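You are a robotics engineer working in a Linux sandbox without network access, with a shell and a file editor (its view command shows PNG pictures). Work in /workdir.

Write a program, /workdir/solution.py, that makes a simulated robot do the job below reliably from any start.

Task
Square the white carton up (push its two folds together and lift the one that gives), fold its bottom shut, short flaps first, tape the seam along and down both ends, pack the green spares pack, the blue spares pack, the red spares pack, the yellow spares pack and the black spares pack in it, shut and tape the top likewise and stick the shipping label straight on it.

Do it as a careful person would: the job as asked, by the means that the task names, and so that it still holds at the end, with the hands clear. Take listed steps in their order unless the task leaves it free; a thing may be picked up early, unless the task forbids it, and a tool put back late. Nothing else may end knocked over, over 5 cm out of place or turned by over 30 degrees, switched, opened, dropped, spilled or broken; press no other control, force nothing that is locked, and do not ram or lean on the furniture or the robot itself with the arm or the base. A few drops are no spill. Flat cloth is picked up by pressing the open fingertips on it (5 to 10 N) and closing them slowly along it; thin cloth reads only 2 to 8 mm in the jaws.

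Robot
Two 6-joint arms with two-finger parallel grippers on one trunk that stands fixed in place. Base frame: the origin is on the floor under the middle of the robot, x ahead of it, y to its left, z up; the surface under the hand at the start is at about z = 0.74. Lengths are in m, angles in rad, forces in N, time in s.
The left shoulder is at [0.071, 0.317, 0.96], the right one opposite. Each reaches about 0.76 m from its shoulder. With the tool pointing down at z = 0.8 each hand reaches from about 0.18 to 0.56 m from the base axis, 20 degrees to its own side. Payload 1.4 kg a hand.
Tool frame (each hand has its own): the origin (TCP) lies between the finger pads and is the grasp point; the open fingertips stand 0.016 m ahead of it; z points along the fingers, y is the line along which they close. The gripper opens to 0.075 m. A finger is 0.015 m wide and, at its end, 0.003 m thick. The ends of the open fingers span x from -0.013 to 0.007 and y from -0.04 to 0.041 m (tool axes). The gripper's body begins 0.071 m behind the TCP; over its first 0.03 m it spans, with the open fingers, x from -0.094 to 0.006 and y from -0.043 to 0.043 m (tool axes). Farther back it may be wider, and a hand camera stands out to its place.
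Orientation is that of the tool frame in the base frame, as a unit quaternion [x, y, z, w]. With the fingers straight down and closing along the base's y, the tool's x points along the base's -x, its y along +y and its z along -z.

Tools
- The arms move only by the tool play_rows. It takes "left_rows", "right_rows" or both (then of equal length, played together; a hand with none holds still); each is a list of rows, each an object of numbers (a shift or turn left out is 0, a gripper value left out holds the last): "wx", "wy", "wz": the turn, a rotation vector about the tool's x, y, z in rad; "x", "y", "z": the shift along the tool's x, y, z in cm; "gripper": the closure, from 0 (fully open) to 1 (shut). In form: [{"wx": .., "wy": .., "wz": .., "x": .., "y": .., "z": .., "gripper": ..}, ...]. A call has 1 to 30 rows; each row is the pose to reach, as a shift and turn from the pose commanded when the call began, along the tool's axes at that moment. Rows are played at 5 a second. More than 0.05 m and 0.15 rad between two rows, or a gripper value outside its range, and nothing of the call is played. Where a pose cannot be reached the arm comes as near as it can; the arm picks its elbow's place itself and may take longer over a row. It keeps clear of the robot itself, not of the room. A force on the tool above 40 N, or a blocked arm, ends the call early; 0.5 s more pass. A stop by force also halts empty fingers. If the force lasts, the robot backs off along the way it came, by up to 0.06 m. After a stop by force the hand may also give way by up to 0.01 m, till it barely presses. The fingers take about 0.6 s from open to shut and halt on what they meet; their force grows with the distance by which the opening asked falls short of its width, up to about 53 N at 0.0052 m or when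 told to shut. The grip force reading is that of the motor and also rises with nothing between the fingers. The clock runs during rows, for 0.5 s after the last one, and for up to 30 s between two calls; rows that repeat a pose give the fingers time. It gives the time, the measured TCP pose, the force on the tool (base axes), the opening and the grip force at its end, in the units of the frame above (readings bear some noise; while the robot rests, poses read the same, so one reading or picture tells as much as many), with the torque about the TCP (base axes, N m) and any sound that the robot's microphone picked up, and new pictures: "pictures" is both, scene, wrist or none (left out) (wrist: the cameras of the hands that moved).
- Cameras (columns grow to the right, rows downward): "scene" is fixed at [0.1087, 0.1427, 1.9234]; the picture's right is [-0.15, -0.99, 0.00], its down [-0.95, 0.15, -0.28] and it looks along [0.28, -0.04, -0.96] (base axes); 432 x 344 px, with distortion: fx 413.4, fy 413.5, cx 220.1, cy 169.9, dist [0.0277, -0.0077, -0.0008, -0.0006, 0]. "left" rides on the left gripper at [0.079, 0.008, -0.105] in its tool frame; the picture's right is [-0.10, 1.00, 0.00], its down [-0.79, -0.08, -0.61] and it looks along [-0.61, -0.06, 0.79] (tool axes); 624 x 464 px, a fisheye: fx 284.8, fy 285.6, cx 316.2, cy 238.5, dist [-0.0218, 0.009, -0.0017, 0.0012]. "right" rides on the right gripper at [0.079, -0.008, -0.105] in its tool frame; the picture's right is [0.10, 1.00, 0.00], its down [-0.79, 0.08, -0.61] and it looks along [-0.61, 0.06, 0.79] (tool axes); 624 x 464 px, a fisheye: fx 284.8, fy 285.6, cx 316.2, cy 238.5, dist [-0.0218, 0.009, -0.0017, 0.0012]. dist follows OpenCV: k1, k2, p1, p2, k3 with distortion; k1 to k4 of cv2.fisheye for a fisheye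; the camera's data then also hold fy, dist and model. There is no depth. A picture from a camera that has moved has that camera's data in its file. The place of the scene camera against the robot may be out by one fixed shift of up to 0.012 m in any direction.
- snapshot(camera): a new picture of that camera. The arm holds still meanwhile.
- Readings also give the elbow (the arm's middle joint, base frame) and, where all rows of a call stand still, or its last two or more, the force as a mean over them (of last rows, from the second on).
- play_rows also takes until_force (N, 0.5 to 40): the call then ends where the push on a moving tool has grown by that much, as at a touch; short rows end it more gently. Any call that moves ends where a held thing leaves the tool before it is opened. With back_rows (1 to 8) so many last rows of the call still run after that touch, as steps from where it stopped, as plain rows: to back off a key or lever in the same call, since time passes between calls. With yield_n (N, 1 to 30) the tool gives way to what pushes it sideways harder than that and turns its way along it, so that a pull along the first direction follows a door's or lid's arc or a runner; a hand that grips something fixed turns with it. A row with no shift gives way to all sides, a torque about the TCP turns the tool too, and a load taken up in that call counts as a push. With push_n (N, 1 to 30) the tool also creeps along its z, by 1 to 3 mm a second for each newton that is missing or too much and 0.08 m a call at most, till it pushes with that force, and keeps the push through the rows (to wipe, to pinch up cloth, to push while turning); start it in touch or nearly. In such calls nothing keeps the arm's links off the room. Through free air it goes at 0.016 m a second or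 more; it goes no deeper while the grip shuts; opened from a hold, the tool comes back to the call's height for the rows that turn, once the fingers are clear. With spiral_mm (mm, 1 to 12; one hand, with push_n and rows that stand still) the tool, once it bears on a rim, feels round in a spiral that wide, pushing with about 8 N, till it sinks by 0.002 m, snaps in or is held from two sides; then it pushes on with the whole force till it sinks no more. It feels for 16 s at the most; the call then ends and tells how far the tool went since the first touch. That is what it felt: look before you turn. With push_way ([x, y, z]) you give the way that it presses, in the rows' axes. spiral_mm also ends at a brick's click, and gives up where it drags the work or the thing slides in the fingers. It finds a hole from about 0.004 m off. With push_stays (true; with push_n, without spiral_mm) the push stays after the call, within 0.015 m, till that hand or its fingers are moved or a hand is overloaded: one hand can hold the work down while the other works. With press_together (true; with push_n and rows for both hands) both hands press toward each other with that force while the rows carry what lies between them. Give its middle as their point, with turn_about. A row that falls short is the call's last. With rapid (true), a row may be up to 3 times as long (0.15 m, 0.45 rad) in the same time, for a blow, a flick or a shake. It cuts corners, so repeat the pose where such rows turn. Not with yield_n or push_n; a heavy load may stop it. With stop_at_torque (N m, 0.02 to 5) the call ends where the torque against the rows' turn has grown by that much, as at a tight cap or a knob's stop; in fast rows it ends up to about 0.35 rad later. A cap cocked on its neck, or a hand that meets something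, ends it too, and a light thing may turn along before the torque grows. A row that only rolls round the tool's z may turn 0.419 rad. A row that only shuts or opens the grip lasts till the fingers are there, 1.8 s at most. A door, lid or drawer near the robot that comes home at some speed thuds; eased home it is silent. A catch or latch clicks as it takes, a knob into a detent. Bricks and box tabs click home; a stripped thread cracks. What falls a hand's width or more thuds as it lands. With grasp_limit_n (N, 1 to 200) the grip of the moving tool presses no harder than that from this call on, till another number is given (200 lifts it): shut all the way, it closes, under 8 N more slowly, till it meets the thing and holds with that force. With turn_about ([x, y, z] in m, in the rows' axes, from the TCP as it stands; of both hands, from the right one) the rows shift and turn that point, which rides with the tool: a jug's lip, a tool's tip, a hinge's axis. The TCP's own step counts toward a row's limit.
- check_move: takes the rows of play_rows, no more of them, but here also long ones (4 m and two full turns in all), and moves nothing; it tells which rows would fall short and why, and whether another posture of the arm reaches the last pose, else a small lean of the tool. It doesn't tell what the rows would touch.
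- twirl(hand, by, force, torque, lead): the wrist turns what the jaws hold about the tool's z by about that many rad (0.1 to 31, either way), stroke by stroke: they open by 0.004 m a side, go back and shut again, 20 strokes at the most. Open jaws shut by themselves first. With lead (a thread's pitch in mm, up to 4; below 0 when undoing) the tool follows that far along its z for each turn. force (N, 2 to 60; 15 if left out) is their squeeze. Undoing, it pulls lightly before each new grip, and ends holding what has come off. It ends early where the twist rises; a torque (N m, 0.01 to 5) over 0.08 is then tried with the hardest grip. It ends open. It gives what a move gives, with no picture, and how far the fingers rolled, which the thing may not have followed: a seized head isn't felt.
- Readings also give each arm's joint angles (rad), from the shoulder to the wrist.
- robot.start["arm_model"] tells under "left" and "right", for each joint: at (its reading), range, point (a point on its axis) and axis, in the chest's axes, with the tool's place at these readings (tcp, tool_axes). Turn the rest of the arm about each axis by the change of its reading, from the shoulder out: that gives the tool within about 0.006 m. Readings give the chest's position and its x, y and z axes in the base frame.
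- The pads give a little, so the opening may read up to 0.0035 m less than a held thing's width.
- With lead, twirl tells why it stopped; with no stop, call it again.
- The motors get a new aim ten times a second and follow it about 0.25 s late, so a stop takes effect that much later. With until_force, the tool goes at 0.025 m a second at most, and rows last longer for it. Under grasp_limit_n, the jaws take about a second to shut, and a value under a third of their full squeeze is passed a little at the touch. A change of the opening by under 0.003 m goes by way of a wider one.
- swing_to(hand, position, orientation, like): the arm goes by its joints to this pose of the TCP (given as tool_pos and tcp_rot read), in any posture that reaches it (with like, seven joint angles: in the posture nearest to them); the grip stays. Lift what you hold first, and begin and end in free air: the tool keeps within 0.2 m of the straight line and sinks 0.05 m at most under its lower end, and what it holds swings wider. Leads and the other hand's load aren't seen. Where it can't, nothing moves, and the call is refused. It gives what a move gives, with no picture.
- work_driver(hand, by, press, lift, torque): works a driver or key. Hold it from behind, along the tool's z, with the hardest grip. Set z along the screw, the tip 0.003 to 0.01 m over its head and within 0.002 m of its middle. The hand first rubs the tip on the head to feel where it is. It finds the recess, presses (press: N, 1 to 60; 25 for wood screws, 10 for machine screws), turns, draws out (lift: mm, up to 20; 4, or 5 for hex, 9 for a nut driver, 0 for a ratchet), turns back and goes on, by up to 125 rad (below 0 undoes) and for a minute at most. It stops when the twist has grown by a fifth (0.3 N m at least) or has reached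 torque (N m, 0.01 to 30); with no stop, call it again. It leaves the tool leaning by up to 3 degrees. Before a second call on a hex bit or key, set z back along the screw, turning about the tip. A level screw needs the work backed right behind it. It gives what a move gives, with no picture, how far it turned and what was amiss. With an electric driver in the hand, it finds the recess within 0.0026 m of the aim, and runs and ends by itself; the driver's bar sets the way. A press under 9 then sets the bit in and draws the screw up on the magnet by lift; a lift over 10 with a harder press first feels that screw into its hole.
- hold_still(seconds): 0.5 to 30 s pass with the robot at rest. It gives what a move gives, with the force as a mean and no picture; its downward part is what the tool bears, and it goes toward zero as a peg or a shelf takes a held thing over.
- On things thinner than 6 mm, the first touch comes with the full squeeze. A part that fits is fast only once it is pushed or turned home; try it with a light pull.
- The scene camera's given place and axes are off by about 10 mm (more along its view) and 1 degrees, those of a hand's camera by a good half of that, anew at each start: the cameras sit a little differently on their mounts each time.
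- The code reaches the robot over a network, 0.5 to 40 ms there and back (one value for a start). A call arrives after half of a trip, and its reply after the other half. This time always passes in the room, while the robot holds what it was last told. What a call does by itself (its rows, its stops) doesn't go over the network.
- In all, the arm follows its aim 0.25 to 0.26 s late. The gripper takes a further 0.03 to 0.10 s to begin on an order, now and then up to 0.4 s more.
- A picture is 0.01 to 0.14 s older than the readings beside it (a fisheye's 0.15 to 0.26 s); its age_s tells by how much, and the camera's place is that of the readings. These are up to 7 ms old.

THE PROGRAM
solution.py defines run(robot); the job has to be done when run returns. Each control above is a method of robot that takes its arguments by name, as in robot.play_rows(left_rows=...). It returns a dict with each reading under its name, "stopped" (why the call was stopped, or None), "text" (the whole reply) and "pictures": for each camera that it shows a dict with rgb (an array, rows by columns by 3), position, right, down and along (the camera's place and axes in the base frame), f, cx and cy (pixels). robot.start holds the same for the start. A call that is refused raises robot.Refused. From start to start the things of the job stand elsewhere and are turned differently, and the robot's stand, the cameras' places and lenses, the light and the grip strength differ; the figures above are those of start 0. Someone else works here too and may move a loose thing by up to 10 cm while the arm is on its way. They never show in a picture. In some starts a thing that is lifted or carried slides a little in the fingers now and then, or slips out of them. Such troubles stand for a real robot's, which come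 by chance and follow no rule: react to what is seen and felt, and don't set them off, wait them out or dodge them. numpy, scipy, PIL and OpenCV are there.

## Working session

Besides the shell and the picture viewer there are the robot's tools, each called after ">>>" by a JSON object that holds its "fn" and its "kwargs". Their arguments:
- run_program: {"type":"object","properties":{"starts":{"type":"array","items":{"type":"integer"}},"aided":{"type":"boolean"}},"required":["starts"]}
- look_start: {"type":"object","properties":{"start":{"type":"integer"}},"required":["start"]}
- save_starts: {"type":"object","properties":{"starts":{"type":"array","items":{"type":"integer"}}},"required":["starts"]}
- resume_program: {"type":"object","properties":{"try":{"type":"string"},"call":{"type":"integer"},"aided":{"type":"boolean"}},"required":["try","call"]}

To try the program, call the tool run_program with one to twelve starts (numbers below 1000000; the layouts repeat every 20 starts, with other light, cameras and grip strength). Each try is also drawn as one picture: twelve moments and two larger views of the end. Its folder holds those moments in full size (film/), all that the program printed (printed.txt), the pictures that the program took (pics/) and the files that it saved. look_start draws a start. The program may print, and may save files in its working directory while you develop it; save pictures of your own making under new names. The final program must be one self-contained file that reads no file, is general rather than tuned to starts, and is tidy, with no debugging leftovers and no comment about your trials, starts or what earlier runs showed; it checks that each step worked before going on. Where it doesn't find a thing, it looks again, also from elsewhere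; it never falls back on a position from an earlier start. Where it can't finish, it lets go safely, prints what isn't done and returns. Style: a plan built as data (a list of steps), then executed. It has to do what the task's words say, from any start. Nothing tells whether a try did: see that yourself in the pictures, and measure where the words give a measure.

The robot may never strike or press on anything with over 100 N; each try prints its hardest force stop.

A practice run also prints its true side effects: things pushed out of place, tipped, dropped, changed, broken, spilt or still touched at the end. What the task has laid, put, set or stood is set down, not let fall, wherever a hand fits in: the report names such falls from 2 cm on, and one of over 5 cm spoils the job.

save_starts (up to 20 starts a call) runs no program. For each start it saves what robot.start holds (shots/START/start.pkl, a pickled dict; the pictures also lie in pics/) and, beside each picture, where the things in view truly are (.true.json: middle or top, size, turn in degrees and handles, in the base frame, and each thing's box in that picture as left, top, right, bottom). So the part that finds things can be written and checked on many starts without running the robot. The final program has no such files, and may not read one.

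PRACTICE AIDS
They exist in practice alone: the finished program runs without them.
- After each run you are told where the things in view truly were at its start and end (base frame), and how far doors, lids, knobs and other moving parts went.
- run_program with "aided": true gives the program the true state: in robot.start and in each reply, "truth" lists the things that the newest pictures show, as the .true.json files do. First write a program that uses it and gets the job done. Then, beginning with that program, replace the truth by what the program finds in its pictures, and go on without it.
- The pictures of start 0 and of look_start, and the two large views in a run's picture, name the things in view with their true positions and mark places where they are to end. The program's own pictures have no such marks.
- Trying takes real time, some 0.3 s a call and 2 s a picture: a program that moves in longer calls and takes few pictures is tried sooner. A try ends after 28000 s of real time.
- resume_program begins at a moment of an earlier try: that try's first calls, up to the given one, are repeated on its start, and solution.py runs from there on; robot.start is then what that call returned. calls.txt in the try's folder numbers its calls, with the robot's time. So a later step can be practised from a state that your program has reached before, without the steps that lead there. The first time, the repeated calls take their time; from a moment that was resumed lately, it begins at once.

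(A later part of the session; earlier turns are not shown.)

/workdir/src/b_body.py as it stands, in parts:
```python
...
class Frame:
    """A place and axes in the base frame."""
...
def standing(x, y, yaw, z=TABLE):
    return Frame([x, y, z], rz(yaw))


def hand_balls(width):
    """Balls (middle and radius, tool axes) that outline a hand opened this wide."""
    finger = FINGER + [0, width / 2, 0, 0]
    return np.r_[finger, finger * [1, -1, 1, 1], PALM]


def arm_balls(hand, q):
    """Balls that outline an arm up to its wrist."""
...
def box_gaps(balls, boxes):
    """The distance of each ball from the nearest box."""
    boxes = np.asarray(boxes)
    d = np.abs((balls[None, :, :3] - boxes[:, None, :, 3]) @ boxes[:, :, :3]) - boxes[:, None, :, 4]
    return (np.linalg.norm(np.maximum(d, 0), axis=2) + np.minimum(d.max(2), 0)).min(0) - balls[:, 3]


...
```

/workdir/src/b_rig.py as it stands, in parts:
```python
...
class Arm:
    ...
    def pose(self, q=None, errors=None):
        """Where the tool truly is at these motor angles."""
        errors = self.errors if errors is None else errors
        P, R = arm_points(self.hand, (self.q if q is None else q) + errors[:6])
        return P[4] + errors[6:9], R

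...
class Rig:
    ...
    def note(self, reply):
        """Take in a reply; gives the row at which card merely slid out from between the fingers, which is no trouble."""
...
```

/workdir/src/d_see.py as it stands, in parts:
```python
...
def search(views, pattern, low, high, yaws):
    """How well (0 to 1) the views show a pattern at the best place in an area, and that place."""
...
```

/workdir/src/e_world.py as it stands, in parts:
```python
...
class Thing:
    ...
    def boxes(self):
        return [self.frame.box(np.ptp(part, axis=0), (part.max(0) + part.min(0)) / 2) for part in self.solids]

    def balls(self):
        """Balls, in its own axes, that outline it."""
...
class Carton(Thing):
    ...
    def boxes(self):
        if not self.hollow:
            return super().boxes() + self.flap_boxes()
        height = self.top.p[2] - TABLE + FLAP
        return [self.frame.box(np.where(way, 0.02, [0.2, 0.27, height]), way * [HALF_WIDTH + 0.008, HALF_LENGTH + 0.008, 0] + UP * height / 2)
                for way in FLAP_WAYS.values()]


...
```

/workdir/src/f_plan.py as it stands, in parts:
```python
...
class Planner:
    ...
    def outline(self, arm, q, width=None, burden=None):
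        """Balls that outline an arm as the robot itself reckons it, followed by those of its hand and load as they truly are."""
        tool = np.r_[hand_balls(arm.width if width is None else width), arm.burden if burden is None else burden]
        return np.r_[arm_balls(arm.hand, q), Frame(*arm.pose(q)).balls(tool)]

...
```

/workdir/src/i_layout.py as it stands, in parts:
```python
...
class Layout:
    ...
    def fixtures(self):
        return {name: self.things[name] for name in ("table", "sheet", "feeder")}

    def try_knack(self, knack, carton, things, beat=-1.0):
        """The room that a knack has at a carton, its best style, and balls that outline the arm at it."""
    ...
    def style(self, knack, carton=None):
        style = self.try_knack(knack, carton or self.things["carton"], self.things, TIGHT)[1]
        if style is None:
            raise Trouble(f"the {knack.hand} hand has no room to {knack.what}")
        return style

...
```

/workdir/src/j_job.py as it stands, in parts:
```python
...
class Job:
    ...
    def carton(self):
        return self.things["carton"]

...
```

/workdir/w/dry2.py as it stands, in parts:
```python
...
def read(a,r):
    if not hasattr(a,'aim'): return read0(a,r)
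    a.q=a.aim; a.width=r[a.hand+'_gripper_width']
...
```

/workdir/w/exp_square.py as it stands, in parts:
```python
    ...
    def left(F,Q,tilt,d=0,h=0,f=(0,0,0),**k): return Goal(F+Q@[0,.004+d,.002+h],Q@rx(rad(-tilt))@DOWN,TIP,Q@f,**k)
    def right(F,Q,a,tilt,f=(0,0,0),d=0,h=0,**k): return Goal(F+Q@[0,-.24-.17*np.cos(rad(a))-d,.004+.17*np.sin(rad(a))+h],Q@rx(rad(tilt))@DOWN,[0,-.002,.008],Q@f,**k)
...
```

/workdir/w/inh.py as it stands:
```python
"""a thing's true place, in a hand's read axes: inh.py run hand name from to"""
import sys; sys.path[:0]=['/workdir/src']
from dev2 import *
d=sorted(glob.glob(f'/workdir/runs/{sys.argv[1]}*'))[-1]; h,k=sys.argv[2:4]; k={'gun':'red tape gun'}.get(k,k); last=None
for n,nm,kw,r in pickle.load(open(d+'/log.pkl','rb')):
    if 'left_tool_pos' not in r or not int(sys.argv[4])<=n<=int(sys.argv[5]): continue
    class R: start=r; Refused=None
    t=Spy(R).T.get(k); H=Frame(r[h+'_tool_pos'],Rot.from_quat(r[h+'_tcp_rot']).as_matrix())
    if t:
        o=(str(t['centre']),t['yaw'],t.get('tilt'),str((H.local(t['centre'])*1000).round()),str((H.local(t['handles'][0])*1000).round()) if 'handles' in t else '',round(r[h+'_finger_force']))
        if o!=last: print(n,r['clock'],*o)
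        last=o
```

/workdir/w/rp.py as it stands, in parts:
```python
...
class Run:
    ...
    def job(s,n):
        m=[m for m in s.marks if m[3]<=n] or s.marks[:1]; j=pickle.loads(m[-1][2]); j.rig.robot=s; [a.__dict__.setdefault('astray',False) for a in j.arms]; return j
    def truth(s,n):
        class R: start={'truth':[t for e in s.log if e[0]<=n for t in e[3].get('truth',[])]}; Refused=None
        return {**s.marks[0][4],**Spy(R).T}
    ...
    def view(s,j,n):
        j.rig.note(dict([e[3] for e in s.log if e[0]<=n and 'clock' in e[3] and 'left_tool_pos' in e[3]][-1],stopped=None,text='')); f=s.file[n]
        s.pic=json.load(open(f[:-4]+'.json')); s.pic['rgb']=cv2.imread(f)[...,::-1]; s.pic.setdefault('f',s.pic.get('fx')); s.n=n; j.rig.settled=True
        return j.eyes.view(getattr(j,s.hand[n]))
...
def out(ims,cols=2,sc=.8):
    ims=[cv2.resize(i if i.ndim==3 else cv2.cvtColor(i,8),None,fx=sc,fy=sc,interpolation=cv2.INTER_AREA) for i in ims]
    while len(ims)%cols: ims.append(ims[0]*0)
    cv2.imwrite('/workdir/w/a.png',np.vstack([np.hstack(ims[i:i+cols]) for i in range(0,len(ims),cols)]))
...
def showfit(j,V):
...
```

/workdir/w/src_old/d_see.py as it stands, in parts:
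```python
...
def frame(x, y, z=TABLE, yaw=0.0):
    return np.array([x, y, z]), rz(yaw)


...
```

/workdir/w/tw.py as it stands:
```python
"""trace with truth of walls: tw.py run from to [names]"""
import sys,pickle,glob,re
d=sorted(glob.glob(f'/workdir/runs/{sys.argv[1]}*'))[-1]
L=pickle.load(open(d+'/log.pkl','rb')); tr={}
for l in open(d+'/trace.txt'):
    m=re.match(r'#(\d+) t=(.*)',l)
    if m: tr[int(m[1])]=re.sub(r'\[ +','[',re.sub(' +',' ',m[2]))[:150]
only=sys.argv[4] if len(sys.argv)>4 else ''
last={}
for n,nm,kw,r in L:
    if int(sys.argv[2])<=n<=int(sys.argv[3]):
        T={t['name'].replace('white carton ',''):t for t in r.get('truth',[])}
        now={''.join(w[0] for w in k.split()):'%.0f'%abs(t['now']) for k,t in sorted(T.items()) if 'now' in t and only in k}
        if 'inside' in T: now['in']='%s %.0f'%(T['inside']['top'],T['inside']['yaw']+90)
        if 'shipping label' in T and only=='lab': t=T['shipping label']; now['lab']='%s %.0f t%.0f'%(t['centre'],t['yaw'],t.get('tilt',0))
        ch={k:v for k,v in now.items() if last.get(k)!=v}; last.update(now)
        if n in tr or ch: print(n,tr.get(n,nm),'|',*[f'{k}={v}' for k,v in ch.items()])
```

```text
truly, parts that move: white carton back bottom flap turns from 90 (shut) to 0 (open) degrees: 0 at the start, 0 to 90.3 on the way, 90 at the end; white carton front bottom flap turns from 90 (shut) to 0 (open) degrees: 0 at the start, -1.3 to 90.3 on the way, 90.2 at the end; white carton left bottom flap turns from 90 (shut) to 0 (open) degrees: 0 at the start, -0.2 to 131.4 on the way, 90 at the end; white carton back wall turns from 90 (shut) to 0 (open) degrees: 178 at the start, 45.1 to 178 on the way, 92.2 at the end; white carton left wall turns from 90 (shut) to 0 (open) degrees: 2 at the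 start, 2 to 105.1 on the way, 87.8 at the end; white carton back top flap turns from 90 (shut) to 0 (open) degrees: 0 at the start, 0 to 0 on the way, 0 at the end; white carton front top flap turns from 90 (shut) to 0 (open) degrees: 0 at the start, -4.8 to 1.5 on the way, -0.9 at the end; white carton left top flap turns from 90 (shut) to 0 (open) degrees: 0 at the start, 0 to 1.1 on the way, 0.7 at the end
54 73 TROUBLE 81 2 the move was stopped: stopped in row 9 (right hand): the held thing left the tool; the commanded pose is now the measured one
97 118 168 179 192 205 233 TROUBLE 255 9 the move was stopped: the arm would meet the other arm
Trouble: the move was stopped: the arm would meet the other arm.
TROUBLE 260 9 the move was stopped: the arm would meet the other arm
Trouble: the move was stopped: the arm would meet the other arm.

 ['tape_seam:265', 'locate:102', 'find_carton:146', 'look:41', 'go:146', 'move:168', 'play:17', 'play:186', 'note:132'] Trouble('the move was stopped: the arm would meet the other arm')
t 488.5 real 442

start 54: the program ran to its end; ended at 1174 s after 586 calls; force stops 0; side effects: none; picture: runs/092_start54/film.png
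truly, at the start (base frame, m): white carton middle [0.401, 0.047, 0.742], turned -83.0 degrees; spares pack middle [0.748, 0.166, 0.76], turned 138.0 degrees; white carton inside top [0.357, 0.042, 0.828], turned -83.0 degrees; spares pack middle [0.435, 0.371, 0.756], turned 169.0 degrees; spares pack middle [0.497, 0.252, 0.753], turned -84.0 degrees; spares pack middle [0.663, 0.379, 0.755], turned -27.0 degrees; spares pack middle [0.674, 0.27, 0.752], turned 68.0 degrees; shipping label middle [0.682, -0.541, 0.815], turned -65.0 degrees; white carton left wall middle [0.397, 0.082, 0.749], turned to 2.0 degrees (shut 90.0, open 0.0); white carton left bottom flap middle [0.308, 0.072, 0.749], turned to 0.0 degrees (shut 90.0, open 0.0); white carton back bottom flap middle [0.327, -0.132, 0.752], turned to 0.0 degrees (shut 90.0, open 0.0); white carton front bottom flap middle [0.308, 0.037, 0.742], turned to 0.0 degrees (shut 90.0, open 0.0); white carton left top flap middle [0.486, 0.093, 0.749], turned to 0.0 degrees (shut 90.0, open 0.0); white carton back wall middle [0.42, -0.121, 0.752], turned to 178.0 degrees (shut 90.0, open 0.0); white carton front top flap middle [0.494, 0.058, 0.742], turned to 0.0 degrees (shut 90.0, open 0.0); white carton back top flap middle [0.514, -0.111, 0.752], turned to 0.0 degrees (shut 90.0, open 0.0)
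truly, at the end (base frame, m): white carton middle [0.516, 0.003, 0.792], turned -91.0 degrees; shipping label middle [0.383, 0.005, 0.845], turned -1.0 degrees; white carton left wall middle [0.43, 0.123, 0.792], turned to 88.1 degrees (shut 90.0, open 0.0); white carton right wall middle [0.427, -0.121, 0.792], turned to 88.1 degrees (shut 90.0, open 0.0); white carton left top flap middle [0.431, 0.08, 0.839], turned to 89.9 degrees (shut 90.0, open 0.0); white carton right top flap middle [0.427, -0.078, 0.839], turned to 89.9 degrees (shut 90.0, open 0.0); red tape gun middle [0.512, -0.359, 0.769], turned 3.0 degrees; white carton back top flap middle [0.385, -0.001, 0.843], turned to 90.2 degrees (shut 90.0, open 0.0); white carton back wall middle [0.342, -0.001, 0.792], turned to 91.9 degrees (shut 90.0, open 0.0); white carton front top flap middle [0.472, 0.003, 0.843], turned to 90.1 degrees (shut 90.0, open 0.0)
truly, parts that move: white carton left wall turns from 90 (shut) to 0 (open) degrees: 2 at the start, 2 to 103.9 on the way, 88.1 at the end; white carton left bottom flap turns from 90 (shut) to 0 (open) degrees: 0 at the start, -0.2 to 132.4 on the way, 89.7 at the end; white carton back bottom flap turns from 90 (shut) to 0 (open) degrees: 0 at the start, 0 to 90.3 on the way, 90 at the end; white carton front bottom flap turns from 90 (shut) to 0 (open) degrees: 0 at the start, 0 to 90.3 on the way, 90 at the end; white carton left top flap turns from 90 (shut) to 0 (open) degrees: 0 at the start, -0.4 to 125.8 on the way, 89.9 at the end; white carton back wall turns from 90 (shut) to 0 (open) degrees: 178 at the start, 45.5 to 178 on the way, 91.9 at the end; white carton front top flap turns from 90 (shut) to 0 (open) degrees: 0 at the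 start, -2.9 to 90.3 on the way, 90.1 at the end; white carton back top flap turns from 90 (shut) to 0 (open) degrees: 0 at the start, -0.5 to 90.3 on the way, 90.2 at the end
55 77 88 149 192 203 217 230 258 294 305 316 338 357 375 405 434 447 460 488 523 534 562 571 585 586 t 1174.4 real 1030

start 55: the program ran to its end; ended at 673 s after 336 calls; force stops 0; side effects: none; picture: runs/092_start55/film.png
truly, at the start (base frame, m): spares pack middle [0.693, 0.422, 0.76], turned 67.0 degrees; white carton inside top [0.367, 0.297, 0.828], turned -91.0 degrees; spares pack middle [0.31, 0.481, 0.756], turned -108.0 degrees; spares pack middle [0.536, 0.522, 0.753], turned 97.0 degrees; spares pack middle [0.351, 0.591, 0.755], turned -114.0 degrees; spares pack middle [0.44, 0.543, 0.752], turned 7.0 degrees; shipping label middle [0.694, -0.191, 0.815], turned -110.0 degrees; white carton back bottom flap middle [0.315, 0.128, 0.752], turned to 0.0 degrees (shut 90.0, open 0.0); white carton back wall middle [0.408, 0.126, 0.752], turned to 178.0 degrees (shut 90.0, open 0.0); white carton back top flap middle [0.502, 0.125, 0.752], turned to 0.0 degrees (shut 90.0, open 0.0); white carton front bottom flap middle [0.318, 0.298, 0.742], turned to 0.0 degrees (shut 90.0, open 0.0); white carton left bottom flap middle [0.322, 0.333, 0.749], turned to 0.0 degrees (shut 90.0, open 0.0); red tape gun middle [0.463, -0.156, 0.769], turned 2.0 degrees; white carton left wall middle [0.412, 0.331, 0.749], turned to 2.0 degrees (shut 90.0, open 0.0); white carton front top flap middle [0.505, 0.294, 0.742], turned to 0.0 degrees (shut 90.0, open 0.0); white carton left top flap middle [0.502, 0.33, 0.749], turned to 0.0 degrees (shut 90.0, open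 0.0)
truly, at the end (base frame, m): white carton middle [0.385, -0.037, 0.876], turned -78.0 degrees; spares pack middle [0.693, 0.422, 0.76], turned 67.0 degrees; white carton inside top [0.47, -0.019, 0.921], turned -78.0 degrees; spares pack middle [0.31, 0.481, 0.756], turned -108.0 degrees; spares pack middle [0.536, 0.522, 0.753], turned 97.0 degrees; spares pack middle [0.351, 0.591, 0.755], turned -114.0 degrees; spares pack middle [0.44, 0.543, 0.752], turned 7.0 degrees; shipping label middle [0.694, -0.191, 0.815], turned -110.0 degrees; white carton right wall middle [0.496, -0.142, 0.876], turned to 87.7 degrees (shut 90.0, open 0.0); white carton left wall middle [0.446, 0.097, 0.876], turned to 87.7 degrees (shut 90.0, open 0.0); white carton right bottom flap middle [0.488, -0.099, 0.923], turned to 90.0 degrees (shut 90.0, open 0.0); white carton left bottom flap middle [0.453, 0.054, 0.923], turned to 90.0 degrees (shut 90.0, open 0.0); white carton right top flap middle [0.495, -0.142, 0.787], turned to 0.0 degrees (shut 90.0, open 0.0); red tape gun middle [0.332, -0.303, 0.769], turned -81.0 degrees; white carton front bottom flap middle [0.427, -0.028, 0.927], turned to 90.3 degrees (shut 90.0, open 0.0); white carton left top flap middle [0.446, 0.097, 0.787], turned to -0.0 degrees (shut 90.0, open 0.0)
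truly, parts that move: white carton back bottom flap turns from 90 (shut) to 0 (open) degrees: 0 at the start, -0.4 to 90.3 on the way, 90 at the end; white carton back wall turns from 90 (shut) to 0 (open) degrees: 178 at the start, 45 to 178 on the way, 92.3 at the end; white carton back top flap turns from 90 (shut) to 0 (open) degrees: 0 at the start, 0 to 0.6 on the way, 0.6 at the end; white carton front bottom flap turns from 90 (shut) to 0 (open) degrees: 0 at the start, -0.2 to 90.3 on the way, 90.3 at the end; white carton left bottom flap turns from 90 (shut) to 0 (open) degrees: 0 at the start, 0 to 134.6 on the way, 90 at the end; white carton left wall turns from 90 (shut) to 0 (open) degrees: 2 at the start, 2 to 103.4 on the way, 87.7 at the end; white carton front top flap turns from 90 (shut) to 0 (open) degrees: 0 at the start, -5.9 to 1.5 on the way, -0.5 at the end; white carton left top flap turns from 90 (shut) to 0 (open) degrees: 0 at the start, 0 to 0 on the way, -0 at the end
55 76 87 87 132 143 156 169 197 TROUBLE 243 9 the carton is not to be seen as it should be (on flaps)
TROUBLE 259 9 the carton is not to be seen as it should be (on flaps)

 ['tape_seam:291'] Trouble('the tape does not cover the seam and both ends')
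t 672.6 real 654

start 56: the program ran to its end; ended at 1204 s after 598 calls; force stops 0; side effects: none; picture: runs/092_start56/film.png
truly, at the start (base frame, m): white carton middle [0.476, 0.16, 0.742], turned -70.0 degrees; spares pack middle [0.686, 0.369, 0.76], turned 11.0 degrees; white carton inside top [0.434, 0.145, 0.828], turned -70.0 degrees; spares pack middle [0.485, 0.375, 0.756], turned -86.0 degrees; spares pack middle [0.682, 0.24, 0.753], turned -3.0 degrees; spares pack middle [0.391, 0.522, 0.755], turned -72.0 degrees; spares pack middle [0.704, 0.141, 0.752], turned 159.0 degrees; shipping label middle [0.635, -0.356, 0.815], turned -96.0 degrees; white carton left bottom flap middle [0.38, 0.163, 0.749], turned to 0.0 degrees (shut 90.0, open 0.0); white carton back bottom flap middle [0.445, -0.031, 0.752], turned to 0.0 degrees (shut 90.0, open 0.0); white carton front bottom flap middle [0.388, 0.128, 0.742], turned to 0.0 degrees (shut 90.0, open 0.0); white carton left wall middle [0.464, 0.193, 0.749], turned to 2.0 degrees (shut 90.0, open 0.0); white carton back wall middle [0.534, 0.0, 0.752], turned to 178.0 degrees (shut 90.0, open 0.0); white carton left top flap middle [0.549, 0.224, 0.749], turned to 0.0 degrees (shut 90.0, open 0.0); white carton front top flap middle [0.564, 0.192, 0.742], turned to 0.0 degrees (shut 90.0, open 0.0); red tape gun middle [0.513, -0.206, 0.769], turned 2.0 degrees
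truly, at the end (base frame, m): white carton middle [0.511, 0.005, 0.792], turned -91.0 degrees; shipping label middle [0.382, 0.008, 0.845], turned -1.0 degrees; white carton left wall middle [0.426, 0.126, 0.792], turned to 88.9 degrees (shut 90.0, open 0.0); white carton right wall middle [0.423, -0.118, 0.792], turned to 88.9 degrees (shut 90.0, open 0.0); white carton left top flap middle [0.426, 0.083, 0.839], turned to 89.9 degrees (shut 90.0, open 0.0); white carton right top flap middle [0.423, -0.075, 0.839], turned to 89.9 degrees (shut 90.0, open 0.0); white carton back top flap middle [0.381, 0.003, 0.843], turned to 90.2 degrees (shut 90.0, open 0.0); red tape gun middle [0.527, -0.209, 0.769], turned 3.0 degrees; white carton back wall middle [0.338, 0.003, 0.792], turned to 91.1 degrees (shut 90.0, open 0.0); white carton front top flap middle [0.468, 0.005, 0.843], turned to 90.1 degrees (shut 90.0, open 0.0)
truly, parts that move: white carton left bottom flap turns from 90 (shut) to 0 (open) degrees: 0 at the start, 0 to 134.4 on the way, 89.7 at the end; white carton back bottom flap turns from 90 (shut) to 0 (open) degrees: 0 at the start, 0 to 90.3 on the way, 90 at the end; white carton front bottom flap turns from 90 (shut) to 0 (open) degrees: 0 at the start, 0 to 90.3 on the way, 90 at the end; white carton left wall turns from 90 (shut) to 0 (open) degrees: 2 at the start, 2 to 104.7 on the way, 88.9 at the end; white carton back wall turns from 90 (shut) to 0 (open) degrees: 178 at the start, 45.6 to 178 on the way, 91.1 at the end; white carton left top flap turns from 90 (shut) to 0 (open) degrees: 0 at the start, -0.4 to 126.2 on the way, 89.9 at the end; white carton front top flap turns from 90 (shut) to 0 (open) degrees: 0 at the start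, -6.1 to 90.3 on the way, 90.1 at the end; white carton back top flap turns from 90 (shut) to 0 (open) degrees: 0 at the start, -0.1 to 90.3 on the way, 90.2 at the end
55 77 88 131 176 187 201 214 242 279 290 301 343 361 390 410 445 459 473 501 535 546 574 583 597 598 t 1203.8 real 1095

start 59: the program ran to its end; ended at 453 s after 235 calls; force stops 2, the hardest at 40 N; side effects: ship gun is still touched; picture: runs/092_start59/film.png
truly, at the start (base frame, m): white carton middle [0.4, 0.14, 0.742], turned -90.0 degrees; spares pack middle [0.382, 0.518, 0.76], turned -97.0 degrees; white carton inside top [0.355, 0.14, 0.828], turned -90.0 degrees; spares pack middle [0.264, 0.4, 0.756], turned -23.0 degrees; spares pack middle [0.488, 0.441, 0.753], turned -74.0 degrees; spares pack middle [0.598, 0.386, 0.755], turned 80.0 degrees; spares pack middle [0.48, 0.308, 0.752], turned 174.0 degrees; shipping label middle [0.505, -0.405, 0.815], turned -90.0 degrees; white carton back bottom flap middle [0.306, -0.03, 0.752], turned to 0.0 degrees (shut 90.0, open 0.0); white carton back wall middle [0.4, -0.03, 0.752], turned to 178.0 degrees (shut 90.0, open 0.0); white carton front bottom flap middle [0.306, 0.14, 0.742], turned to 0.0 degrees (shut 90.0, open 0.0); white carton left bottom flap middle [0.31, 0.175, 0.749], turned to 0.0 degrees (shut 90.0, open 0.0); white carton back top flap middle [0.494, -0.03, 0.752], turned to 0.0 degrees (shut 90.0, open 0.0); white carton left wall middle [0.4, 0.175, 0.749], turned to 2.0 degrees (shut 90.0, open 0.0); white carton front top flap middle [0.494, 0.14, 0.742], turned to 0.0 degrees (shut 90.0, open 0.0); red tape gun middle [0.413, -0.256, 0.769], turned 2.0 degrees
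truly, at the end (base frame, m): white carton middle [0.382, -0.027, 0.876], turned -82.0 degrees; spares pack middle [0.382, 0.518, 0.76], turned -97.0 degrees; white carton inside top [0.468, -0.015, 0.921], turned -82.0 degrees; spares pack middle [0.264, 0.4, 0.756], turned -23.0 degrees; spares pack middle [0.488, 0.441, 0.753], turned -74.0 degrees; spares pack middle [0.598, 0.386, 0.755], turned 80.0 degrees; spares pack middle [0.549, 0.497, 0.752], turned 121.0 degrees; shipping label middle [0.505, -0.405, 0.815], turned -90.0 degrees; red tape gun middle [0.442, 0.155, 1.015], turned -85.0 degrees; white carton left wall middle [0.452, 0.103, 0.876], turned to 87.8 degrees (shut 90.0, open 0.0); white carton left bottom flap middle [0.456, 0.06, 0.923], turned to 90.0 degrees (shut 90.0, open 0.0); white carton front bottom flap middle [0.425, -0.021, 0.927], turned to 90.2 degrees (shut 90.0, open 0.0); white carton left top flap middle [0.452, 0.103, 0.787], turned to 0.0 degrees (shut 90.0, open 0.0); white carton back bottom flap middle [0.512, -0.015, 0.927], turned to 90.1 degrees (shut 90.0, open 0.0); white carton back wall middle [0.555, -0.009, 0.876], turned to 92.2 degrees (shut 90.0, open 0.0); white carton right bottom flap middle [0.48, -0.096, 0.923], turned to 90.0 degrees (shut 90.0, open 0.0)
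truly, parts that move: white carton back bottom flap turns from 90 (shut) to 0 (open) degrees: 0 at the start, 0 to 90.3 on the way, 90.1 at the end; white carton back wall turns from 90 (shut) to 0 (open) degrees: 178 at the start, 46.3 to 178 on the way, 92.2 at the end; white carton front bottom flap turns from 90 (shut) to 0 (open) degrees: 0 at the start, -0.5 to 90.3 on the way, 90.2 at the end; white carton left bottom flap turns from 90 (shut) to 0 (open) degrees: 0 at the start, -0.3 to 131.7 on the way, 90 at the end; white carton back top flap turns from 90 (shut) to 0 (open) degrees: 0 at the start, 0 to 0 on the way, 0 at the end; white carton left wall turns from 90 (shut) to 0 (open) degrees: 2 at the start, 2 to 104 on the way, 87.8 at the end; white carton front top flap turns from 90 (shut) to 0 (open) degrees: 0 at the start, 0 to 1 on the way, 0.1 at the end; white carton left top flap turns from 90 (shut) to 0 (open) degrees: 0 at the start, 0 to 0 on the way, 0 at the end
55 74 85 96 143 154 167 180 208 TROUBLE 227 9 the move was stopped: the arm would meet the other arm
Trouble: the move was stopped: stopped in row 15 (left hand): the force on the tool passed its limit at 40 N (the readings are from after the stop); the commanded pose is now the measured one.
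TROUBLE 228 9 the right hand finds no clear way to [ 0.387 -0.294  1.084]
Trouble: the move was stopped: stopped in row 4 (right hand): the force on the tool passed its limit at 40 N (the readings are from after the stop) (hand on the other arm); the commanded pose is now the measured one.

 ['tape_seam:265', 'locate:102', 'find_carton:146', 'look:41', 'go:134', 'route:128'] Trouble('the right hand finds no clear way to [ 0.387 -0.294  1.084]')
t 452.6 real 423
```

```bash
cd /workdir; cat > w/t.py <<'E'
from rp import *
for d in sorted(glob.glob('/workdir/runs/092*'))+['/workdir/runs/090_start43']:
    R=Run(d.split('/')[-1]); tr=open(d+'/trace.txt').read()
    ends=[int(x) for x in re.findall(r'#(\d+) t=\d+ roll',tr)][2::3]
    for e in ends:
        j=R.job(e); o=f'{d[-2:]} {j.carton.stance[:2]} '
        try: sp,st=j.layout.style(ANCHOR); o+=f'{sp[:2]} {st}'
        except Trouble: pass
        for n,nm,kw,r in R.log:
            if e-2<=n<=e and 'left_tool_pos' in r:
                j.rig.note(dict(r,stopped=None,text='')); B=[np.r_[arm_balls(a.hand,a.q),Frame(*a.reading).balls(hand_balls(a.width))] for a in j.arms]
                D=np.linalg.norm(B[0][:,None,:3]-B[1][:,:3],axis=2)-B[0][:,None,3]-B[1][:,3]; i,k=np.unravel_index(D.argmin(),D.shape)
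                m=re.search(r'(\w+) hand out of reach[^(]*\(row (\d+): the arm would meet',r['text'])
                o+=f' | {n} L{i} R{k} {D.min()*1000:.0f}'+(f' MEET {m[1][0]}{m[2]}' if m else '')
        print(o)
E
python w/t.py; python w/tw.py 092_start59 222 229 xx | cut -c1-150; python w/tw.py 092_start49 252 258 xx | cut -c1-150
```

```text
48 on (-0.06, 0.05) (32, 20, 0) | 249 L7 R10 25 | 250 L8 R6 48 | 251 L43 R7 46
48 up (-0.06, 0.02) (25, 0, 0) | 503 L7 R6 22 | 504 L7 R6 30 | 505 L7 R5 47
49 on (-0.06, 0.02) (32, 20, -50) | 241 L7 R7 31 | 242 L4 R10 50 | 243 L43 R7 45
49 up (-0.06, -0.01) (25, 0, -50) | 473 L7 R6 30 | 474 L7 R6 43 | 475 L43 R4 39
52 on (-0.06, -0.01) (25, 0, 0) | 312 L7 R6 30 | 313 L43 R7 35 | 314 L43 R7 30
53 on (-0.06, 0.02) (32, 0, 0) | 253 L7 R7 30 | 254 L7 R6 43 | 255 L43 R8 39 MEET r7
54 on (-0.06, 0.05) (32, 10, 0) | 279 L7 R10 17 | 280 L4 R11 43 | 281 L3 R11 59
54 up (-0.06, -0.01) (32, 0, -50) | 508 L7 R7 24 | 509 L7 R6 35 | 510 L7 R5 55
55 on (-0.06, 0.02) (32, 20, -50) | 218 L7 R10 20 | 219 L8 R7 37 | 220 L8 R6 54
55 on (-0.06, 0.02) (32, 20, -50) | 321 L7 R10 14 | 322 L8 R7 44 | 323 L8 R6 57
56 on (-0.06, 0.02) (32, 20, -50) | 264 L7 R10 23 | 265 L8 R6 45 | 266 L8 R6 60
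56 up (-0.06, -0.01) (32, -10, 0) | 521 L7 R7 23 | 522 L7 R6 35 | 523 L7 R6 54
43 on (-0.06, -0.01) (25, 20, -100) | 237 L7 R10 21 | 238 L8 R7 53 | 239 L43 R4 60
43 up (-0.06, -0.01) (25, 0, -50) | 440 L7 R6 25 | 441 L7 R6 36 | 442 L43 R4 48
222 419 roll:257 R e[3 -2 1] F[0 -2 5] w22.0 m0.45 L e[-5 5 -8] F[-1 1 25] w74.9 m0.53 rip, rip  | in=[0.474, -0.014, 0.921] 8
223 421 tape_seam:280 L e[0 1 0] F[4 0 2] w74.9 m0.43  | in=[0.471, -0.014, 0.921] 8
224 425 stand_by:251 L e[-1 -1 -2] F[4 1 2] w0.0 m0.76  |
225 play_rows | in=[0.469, -0.015, 0.921] 8
226 433 tape_seam:282 R e[5 14 3] F[-2 -5 4] w22.0 m0.60  |
227 438 tape_seam:283 L e[0 0 0] F[3 -4 2] w0.0 m0.53  | in=[0.468, -0.015, 0.921] 8
228 442 rest:32 L e[0 0 0] F[0 1 -2] w0.0 m0.26 rip stopped in row 15 (left hand): the force on the tool passed its limit at 40 N (the readings are fr
229 444 let_go:110 L e[0 -1 1] F[2 1 1] w7.9 m0.26  |
252 play_rows | in=[0.476, -0.019, 0.921] 6
253 499 locate:102 L e[0 -1 -2] F[-1 1 1] w0.0 m0.29 R e[0 0 -2] F[-2 1 1] w46.8 m0.33  |
257 503 clamp:87 L e[0 0 0] F[0 -2 -3] w59.8 m0.45 R e[0 0 0] F[1 1 -1] w59.8 m0.39 stopped in row 11 (right hand): the force on the tool passed its l
```

```bash
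cd /workdir; cat > w/t.py <<'E'
from rp import *
for nm_ in('092_start50','092_start53','092_start59','092_start49'):
    R=Run(nm_); j=R.job(999 if '49' not in nm_ else 257)
    for n,nm,kw,r in R.log:
        m=re.search(r'(\w+) hand out of reach[^(]*\(row (\d+): the arm would meet[^;]*',r['text'])
        if m or 'limit' in (r.get('stopped') or '') or 'blocked' in (r.get('stopped') or ''):
            j.rig.note(dict(r,stopped=None,text='')); B=[np.r_[arm_balls(a.hand,a.q),Frame(*a.reading).balls(hand_balls(a.width))] for a in j.arms]
            D=np.linalg.norm(B[0][:,None,:3]-B[1][:,:3],axis=2)-B[0][:,None,3]-B[1][:,3]; o=[np.unravel_index(x,D.shape) for x in np.argsort(D.ravel())[:3]]
            print(nm_[-2:],n,[f'L{i} R{k} {D[i,k]*1000:.0f}' for i,k in o],m and (m[1],m[2]),{k:len(v) for k,v in kw.items() if 'rows' in k},j.left.q.round(2),j.right.q.round(2))
            if '49' in nm_:
                B=j.planner.outline(j.right,j.right.q); print(j.right.pose(),r['text'][:100],[(k,box_gaps(B,t.boxes()).argmin(),box_gaps(B,t.boxes()).min().round(3)) for k,t in j.things.items() if k in('gun','feeder','carton','table')])
    T=R.truth(300)
E
python w/t.py;  python -c "
import cv2,glob
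ims=[cv2.imread(sorted(glob.glob(f'runs/092_start{k}/film/*.png'))[-1])[:,70:570] for k in (50,53)]; cv2.imwrite('w/a.png',cv2.hconcat(ims))"
```

```text
50 319 ['L43 R4 30', 'L43 R5 48', 'L42 R5 54'] ('left', '24') {'left_rows': 28} [-0.88  0.16  1.45  0.84 -0.34 -1.65] [ 1.2   0.95  1.1  -0.68  0.83 -1.23]
50 321 ['L22 R31 -0', 'L12 R31 1', 'L23 R31 6'] ('left', '22') {'left_rows': 22} [ 0.03 -0.16  1.86  1.13  0.2   0.85] [ 1.22  1.01  1.13 -0.28  0.75 -1.4 ]
50 324 ['L18 R32 7', 'L16 R32 8', 'L32 R11 9'] ('left', '3') {'left_rows': 3} [ 0.04 -0.12  1.89  1.38  0.07  0.84] [ 1.22  1.01  1.13 -0.26  0.75 -1.4 ]
53 255 ['L43 R8 39', 'L43 R7 43', 'L8 R5 52'] ('right', '7') {'right_rows': 11, 'left_rows': 11} [-0.84  0.49  1.42  0.7  -0.29 -0.06] [ 1.17  1.09  1.01 -0.73  0.99 -1.14]
53 259 ['L32 R11 1', 'L21 R32 10', 'L21 R33 12'] ('left', '16') {'left_rows': 16} [-0.03 -0.14  1.82  1.38 -0.03  0.77] [ 1.16  1.09  1.02 -0.71  1.05 -1.19]
53 260 ['L32 R11 1', 'L21 R32 9', 'L21 R33 12'] ('right', '1') {'right_rows': 30} [-0.04 -0.14  1.82  1.38 -0.03  0.77] [ 1.16  1.09  1.02 -0.71  1.05 -1.19]
53 263 ['L32 R11 3', 'L31 R39 7', 'L21 R33 12'] ('left', '2') {'left_rows': 2} [-0.   -0.14  1.9   1.38 -0.04  0.81] [ 1.16  1.09  1.02 -0.71  1.05 -1.2 ]
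53 265 ['L32 R11 2', 'L31 R39 8', 'L21 R33 12'] ('right', '1') {'right_rows': 30} [ 0.   -0.15  1.9   1.37 -0.04  0.81] [ 1.17  1.09  1.03 -0.69  1.05 -1.16]
59 227 ['L43 R8 14', 'L43 R7 18', 'L4 R11 38'] ('left', '20') {'left_rows': 22} [-0.83  0.34  1.2   1.   -0.2  -0.1 ] [ 1.22  0.9   1.18 -0.76  0.9  -1.19]
59 228 ['L28 R31 -7', 'L18 R31 -5', 'L30 R32 1'] None {'left_rows': 15} [-0.05 -0.23  1.75  1.27  0.01  0.81] [ 1.22  0.91  1.19 -0.65  0.92 -1.24]
59 232 ['L31 R33 -11', 'L32 R32 -1', 'L33 R32 3'] None {'right_rows': 30} [ 0.03 -0.23  1.96  1.24 -0.    0.8 ] [ 1.21  0.9   1.24 -0.58  0.93 -1.29]
49 257 ['L12 R22 326', 'L22 R22 328', 'L12 R23 330'] None {'left_rows': 11, 'right_rows': 11} [ 0.02  0.61  2.4  -0.88  0.86 -1.6 ] [-0.18  0.62  2.15 -0.42 -1.14  1.41]
(array([ 0.474, -0.204,  0.888]), array([[-0.659,  0.592,  0.464],
       [ 0.549, -0.043,  0.835],
       [ 0.514,  0.805, -0.296]])) clock: 502.9
left_tool_pos: [0.4537, 0.1525, 0.8648]
left_tcp_rot: [-0.434, 0.696, -0.57, 0.053]
lef [('carton', np.int64(22), np.float64(0.039)), ('feeder', np.int64(31), np.float64(0.003)), ('table', np.int64(11), np.float64(0.072)), ('gun', np.int64(29), np.float64(0.079))]
```

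View /workdir/w/a.png

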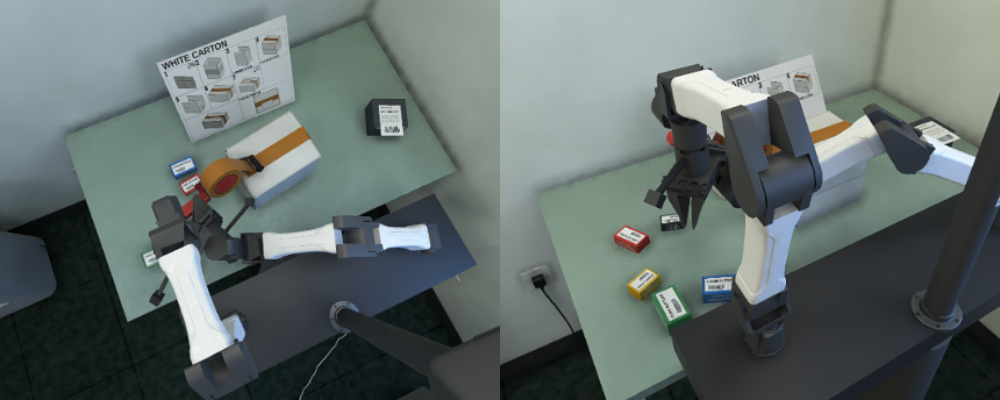

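```bash
cd /workdir; python w/slips.py 092 | cut -c1-600; grep -n "misfit\|taped\|TROUBLE" runs/092_start55/trace.txt | awk -F'#' '{k=substr($2,1,3)} k!=p||/taped/{print} {p=k}' | tail -12 | cut -c1-120; cat > w/t.py <<'E'
from rp import *
R=Run('092_start52'); j=R.job(506); print({k:(c.frame.p[:2],round(np.degrees(c.frame.yaw))) for k,c in j.layout.stations.items()},j.right.errors[:9])
C=j.layout.stations['top']
for k in STATIONS['top'][1]: print(k.what,round(j.layout.try_knack(k,C,j.layout.fixtures())[0],3),end='; ')
R=Run('092_start55'); j=R.job(243); K=[k for k in sorted(R.file) if k>228]; j.things['carton']=j.carton.but(frame=standing(.47,-.019,rad(12)),flaps=dict.fromkeys(FLAP_WAYS,90))
out(showfit(j,[R.view(j,n) for n in K[:2]+K[-2:]]),sc=.7)
E
python w/t.py; grep "#506 misfit" runs/092_start52/trace.txt
```

```text
092_start48: [#96 blue slid [-10.  -8.  -3.] tilt 1] [#101-103 red moved [-92.  24.   0.]] [#114 red slid [13.  2.  5.] tilt 1] [#149 stopped in row 30 (right hand): the held thing lef] [#240 red tape gun slid [13. -7. -1.] tilt 90] [#246 red tape gun slid [-6.  8. 10.] tilt 92] [#293-294 green moved [-50. -15.   0.]] [#302-303 green moved [-28.  -7.   0.]] [#319 green slid [-8. -3. -5.] tilt 21] [#339 blue slid [ 7.  7. -1.] tilt 12] [#357 red slid [-9.  1.  6.] tilt 8] [#368-369 yellow moved [-18. -11.   0.]] [#379 yellow slid [ 2. 15.  4.] tilt 1] [#395 yellow slid [-12.  -3.  -6.] tilt 12]
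092_start49: [#139 stopped in row 30 (right hand): the held thing lef] [#257 stopped in row 11 (right hand): the force on the t] [#403-404 green moved [  -7. -156.    0.]] [#403-404 inside moved [  -5. -157.    0.]] [#403-404 blue moved [  -3. -156.    1.]] [#403-404 red moved [  -3. -159.    1.]] [#403-404 yellow moved [  -6. -159.    1.]] [#403-404 black moved [  -5. -159.    1.]] [#492-493 green moved [-33. 162.   0.]] [#492-493 blue moved [-28. 162.   0.]] [#492-493 red moved [-28. 160.   0.]] [#492-493 yellow moved [-32. 160.   0.]] [#492-493 black moved [-32. 159.   0.]] 
092_start50: [#104-105 red moved [ 4. 65.  0.]] [#114-115 black moved [-8. 94.  0.]] [#124-125 red moved [-3. 38.  0.]] [#134-135 black moved [-23.  22.   0.]] [#144-145 red moved [-25. 135.   0.]] [#154-155 black moved [-30. -20.   0.]] [#164-165 black moved [-25.  26.   0.]] [#173-174 inside moved [-19. -12.   0.]] [#173-174 black moved [-40.   3.   0.]] [#181-182 black moved [-96.  93.   0.]] [#218 stopped in row 17 (right hand): the held thing lef] [#231-234 black moved [ 8. -8. 15.]] [#234-235 black moved [ -7.   8. -15.]] [#310 red tape gun slid [12. -6.  2.] tilt 90] [#321 stopped in ro
092_start51: [#97 stopped in row 4 (left hand): the held thing left ] [#117-119 red moved [-13.  81.   0.]] 
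092_start52: [#98-100 black moved [-28.  62.   0.]] [#118 black slid [-7.  4.  5.] tilt 1] [#135-136 blue moved [-64.   8.   0.]] [#147 blue slid [ 9. -9.  3.] tilt 1] [#155-156 red moved [-83.  93.   0.]] [#164-165 red moved [-35.   5.   0.]] [#176 red slid [-18.  -2.   5.] tilt 1] [#210 stopped in row 12 (right hand): the held thing lef] [#303 red tape gun slid [-30.   3. -10.] tilt 90] [#309 red tape gun slid [12. -7. -5.] tilt 92] [#318 red tape gun slid [15. -0.  3.] tilt 58] [#319 red tape gun slid [ 3.  4. 15.] tilt 3] [#402 red slid [-2. -1.  9.] tilt 8] [#404 red slid [ 5.  0. -6.] ti
092_start53: [#81 stopped in row 9 (right hand): the held thing left] [#151 stopped in row 15 (right hand): the held thing lef] [#154 stopped in row 4 (right hand): the held thing left] 
092_start54: [#115-116 green moved [-92.  -7.   0.]] [#125-126 green moved [-83.  43.   0.]] [#134-135 green moved [-34.  17.   0.]] [#269-270 red tape gun moved [-3. 23. -6.]] [#276 red tape gun slid [-4. 18.  7.] tilt 91] [#285 red tape gun slid [-17.  -0.  -3.] tilt 24] [#381-382 yellow moved [-131.  -12.    0.]] [#410-411 black moved [-125.   43.    0.]] [#440-441 green moved [  44. -180.    0.]] [#440-441 inside moved [  43. -180.    0.]] [#440-441 blue moved [  43. -180.    0.]] [#440-441 yellow moved [  43. -180.    1.]] [#440-441 black moved [  43. -179.    0.]] [#436-465 red moved [  
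092_start55: [#210 red tape gun slid [-11.  -7.  -3.] tilt 93] [#211 red tape gun slid [-13. -10.   3.] tilt 97] [#212 red tape gun slid [17. 15. -1.] tilt 85] 
092_start56: [#103-104 red moved [-39.  47.   0.]] [#111-112 black moved [-32.  53.   0.]] [#119-120 black moved [-19.  28.   0.]] [#127-128 black moved [-25.  20.   0.]] [#162 stopped in row 24 (right hand): the held thing lef] [#308-309 green moved [-134.  -14.    0.]] [#367-368 red moved [-90.  97.   0.]] [#415-416 black moved [-73.  57.   0.]] [#423-424 black moved [-32.   0.   0.]] [#451-452 green moved [  43. -181.    0.]] [#451-452 inside moved [  43. -182.    0.]] [#451-452 blue moved [  43. -181.    1.]] [#451-452 red moved [  43. -182.    1.]] [#451-452 yellow moved [  43. -181.    1
092_start59: [#93 black slid [-8. -8.  3.] tilt 1] [#128 stopped in row 22 (right hand): the held thing lef] [#219-220 red tape gun moved [-2. 22. -6.]] [#225 red tape gun slid [-5. 18.  4.] tilt 92] [#228 stopped in row 15 (left hand): the force on the to] [#232 stopped in row 4 (right hand): the force on the to] 
306:TROUBLE the carton is not to be seen as it should be (on flaps)
309:   fit [23.] 2   #265 misfit 0.299 on flaps 90 [0.479 0.044] 23.8
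319:   fit [61.] 2   #269 misfit 0.327 on flaps 90 [0.467 0.034] 11.9
329:   fit [10.] 2   #275 misfit 0.812 on flaps 90 [ 0.486 -0.026] -3.4
336:   taped 0.00
338:   fit [114.] 2   #281 misfit 0.000 on flaps 90 [0.439 0.16 ] 10.9
340:   fit [153.] 2   #285 misfit 0.000 on flaps 90 [0.44  0.157] 12.9
342:   #289 misfit 0.000 on flaps 90 [0.44  0.157] 12.9
347:   fit [151.] 2   #296 misfit 0.000 on flaps 90 [ 0.468 -0.025] 12.0
352:   fit [57.] 1   #303 misfit 0.000 on flaps 90 [ 0.47  -0.023] 11.9
376:   fit [122.] 2   #336 misfit 0.000 on flaps 90 [ 0.469 -0.027] 11.3
377:   taped 0.00
{'square': (array([0.42, 0.08]), 0), 'turn': (array([0.42, 0.  ]), 0), 'bottom': (array([ 0.47, -0.06]), 4), 'pack': (array([0.44, 0.08]), 0), 'top': (array([ 0.49, -0.1 ]), 0), 'label': (array([0.42, 0.  ]), 0)} [ 0.004  0.02   0.026 -0.126 -0.009  0.03  -0.017 -0.006  0.016]
run the tape gun 0.009; pinch the near flap 0.001; pinch the far flap 0.005; hold the seam 0.025; crease the flaps 0.025; hold the short flaps 0.025; fold a short flap 0.025; fold a short flap 0.022; hold the carton down 0.015; clamp the carton 0.0; clamp the carton 0.025; lift the carton 0.025; lift the carton 0.025;    fit [60.] 1   #506 misfit 0.000 upright 90 [ 0.486 -0.089] -2.6
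```

View /workdir/w/a.png

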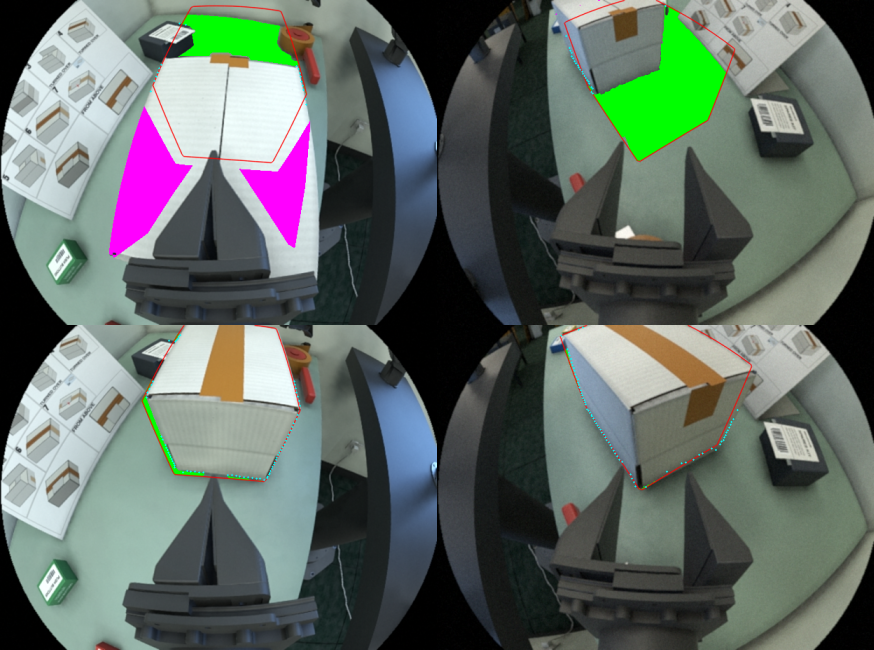

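```bash
cd /workdir; python w/tw.py 092_start55 207 221 xx | cut -c1-165; python w/inh.py 092_start55 right gun 203 216; python w/tw.py 092_start55 314 326 xx | grep -v stand_by| cut -c1-165; python w/inh.py 092_start55 right gun 316 324
```

```text
207 395 take:65 R e[2 1 0] F[0 -1 -7] w21.8 m0.53  | in=[0.48, -0.018, 0.921] 8
208 402 tape_seam:277 R e[-1 0 -1] F[-1 0 -2] w21.8 m0.33  |
209 404 roll:257 R e[-3 6 0] F[-1 -7 -4] w21.8 m0.30 L e[-6 0 -6] F[-1 5 26] w74.9 m0.36  |
210 play_rows | in=[0.481, -0.018, 0.921] 8
211 413 roll:257 R e[41 -94 0] F[3 -20 16] w25.2 m0.51 L e[-9 18 -8] F[0 4 28] w74.9 m0.36  | in=[0.483, 0.004, 0.921] 11
212 415 tape_seam:280 L e[-1 1 -2] F[5 -2 2] w75.0 m0.31 snap  | in=[0.463, 0.189, 0.921] 10
214 421 stand_by:251 L e[-3 0 -1] F[1 0 0] w0.0 m0.90  |
215 play_rows | in=[0.461, 0.209, 0.921] 10
216 429 tape_seam:282 R e[-4 15 -22] F[-2 -8 -3] w21.8 m0.58  | in=[0.46, 0.22, 0.921] 10
217 435 tape_seam:283 L e[-3 2 -2] F[4 -4 1] w0.0 m0.78  |
218 437 tape_seam:284 L e[-21 18 -24] F[0 -1 2] w0.0 m0.89  |
219 play_rows | in=[0.456, 0.253, 0.921] 10
220 446 roll:257 R e[-3 -12 13] F[-3 -9 0] w21.8 m0.27 L e[-26 25 -28] F[1 -2 0] w0.0 m0.89  | in=[0.456, 0.289, 0.921] 12
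221 447 tape_seam:286 L e[0 1 -1] F[1 -1 -3] w0.0 m0.78  | in=[0.456, 0.29, 0.921] 12
203 391.6 [0.339, -0.299, 0.769] -80.0 0 [ 60. -16.  62.] [-32.   1.  78.] 0
205 393.4 [0.339, -0.299, 0.769] -80.0 0 [ 48. -18. -13.] [-44.  -2.   3.] 0
206 394.3 [0.339, -0.299, 0.769] -80.0 1 [ 49. -16. -13.] [-44.   1.   3.] 60
207 395.4 [0.34, -0.298, 0.804] -80.0 1 [ 48. -15. -12.] [-44.   2.   3.] 60
208 401.7 [0.497, -0.261, 0.996] 91.0 91 [ 42. -14. -17.] [-51.   3.  -4.] 60
209 403.6 [0.495, -0.239, 0.988] 94.0 91 [ 42. -20. -17.] [-51.  -1.  -3.] 60
210 410.1 [0.488, -0.206, 1.074] 54.0 93 [ 38. -22. -16.] [-54.  -4.  -3.] 60
211 412.7 [0.484, -0.189, 1.071] 42.0 97 [ 25. -32. -13.] [-65.  -1.  -0.] 60
212 415.4 [0.473, -0.124, 0.992] 107.0 85 [ 42. -17. -14.] [-51.   1.  -3.] 60
213 419.9 [0.473, -0.124, 0.991] 107.0 85 [ 43. -17. -14.] [-50.   1.  -3.] 60
215 427.4 [0.453, 0.122, 1.056] -80.0 91 [ 47. -15. -15.] [-45.   3.  -3.] 60
216 429.1 [0.45, 0.163, 1.036] -80.0 91 [ 48. -14. -14.] [-44.   4.  -1.] 60
314 613 roll:257 R e[3 -2 2] F[1 -1 4] w21.8 m0.52 L e[-7 9 -7] F[-1 2 28] w74.4 m0.40 rip, rip  | in=[0.472, -0.018, 0.921] 12
315 615 tape_seam:280 L e[-1 2 -2] F[4 0 1] w74.5 m0.39  |
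318 play_rows | in=[0.47, -0.018, 0.921] 12
319 629 tape_seam:282 R e[4 14 2] F[-1 -5 5] w21.8 m0.70  |
320 633 tape_seam:283 L e[-1 0 4] F[0 0 1] w0.0 m0.78  | in=[0.47, -0.019, 0.921] 12
321 635 tape_seam:284 L e[0 5 -2] F[-3 2 21] w0.0 m0.89  | in=[0.476, -0.017, 0.921] 12
322 play_rows | in=[0.478, -0.019, 0.921] 12
323 644 roll:257 R e[-2 2 3] F[-2 -7 -2] w21.8 m0.57 L e[1 3 -2] F[-3 4 22] w0.0 m0.89  |
324 645 tape_seam:286 L e[-1 -3 -2] F[0 0 -2] w0.0 m0.78  | in=[0.47, -0.019, 0.921] 12
326 653 tape_seam:288 R e[2 4 7] F[-3 -7 -4] w21.8 m0.59 snap  |
316 620.0 [0.479, -0.109, 1.032] 97.0 92 [ 44. -13. -17.] [-49.   3.  -4.] 60
318 627.2 [0.433, 0.12, 1.079] -73.0 93 [ 46. -15. -18.] [-45.   3.  -4.] 60
319 628.9 [0.425, 0.162, 1.052] -74.0 93 [ 48. -15. -18.] [-45.   3.  -3.] 60
320 633.1 [0.424, 0.162, 1.052] -75.0 92 [ 47. -15. -18.] [-45.   4.  -3.] 60
321 634.8 [0.424, 0.162, 1.051] -75.0 92 [ 46. -15. -19.] [-46.   4.  -4.] 60
322 641.4 [0.417, 0.189, 1.017] -77.0 91 [ 47. -11. -21.] [-46.   6.  -6.] 60
323 644.1 [0.418, 0.194, 0.989] -79.0 91 [ 53. -12. -18.] [-39.   4.  -2.] 60
324 645.4 [0.419, 0.194, 0.989] -79.0 91 [ 53. -13. -17.] [-39.   4.  -2.] 60
```

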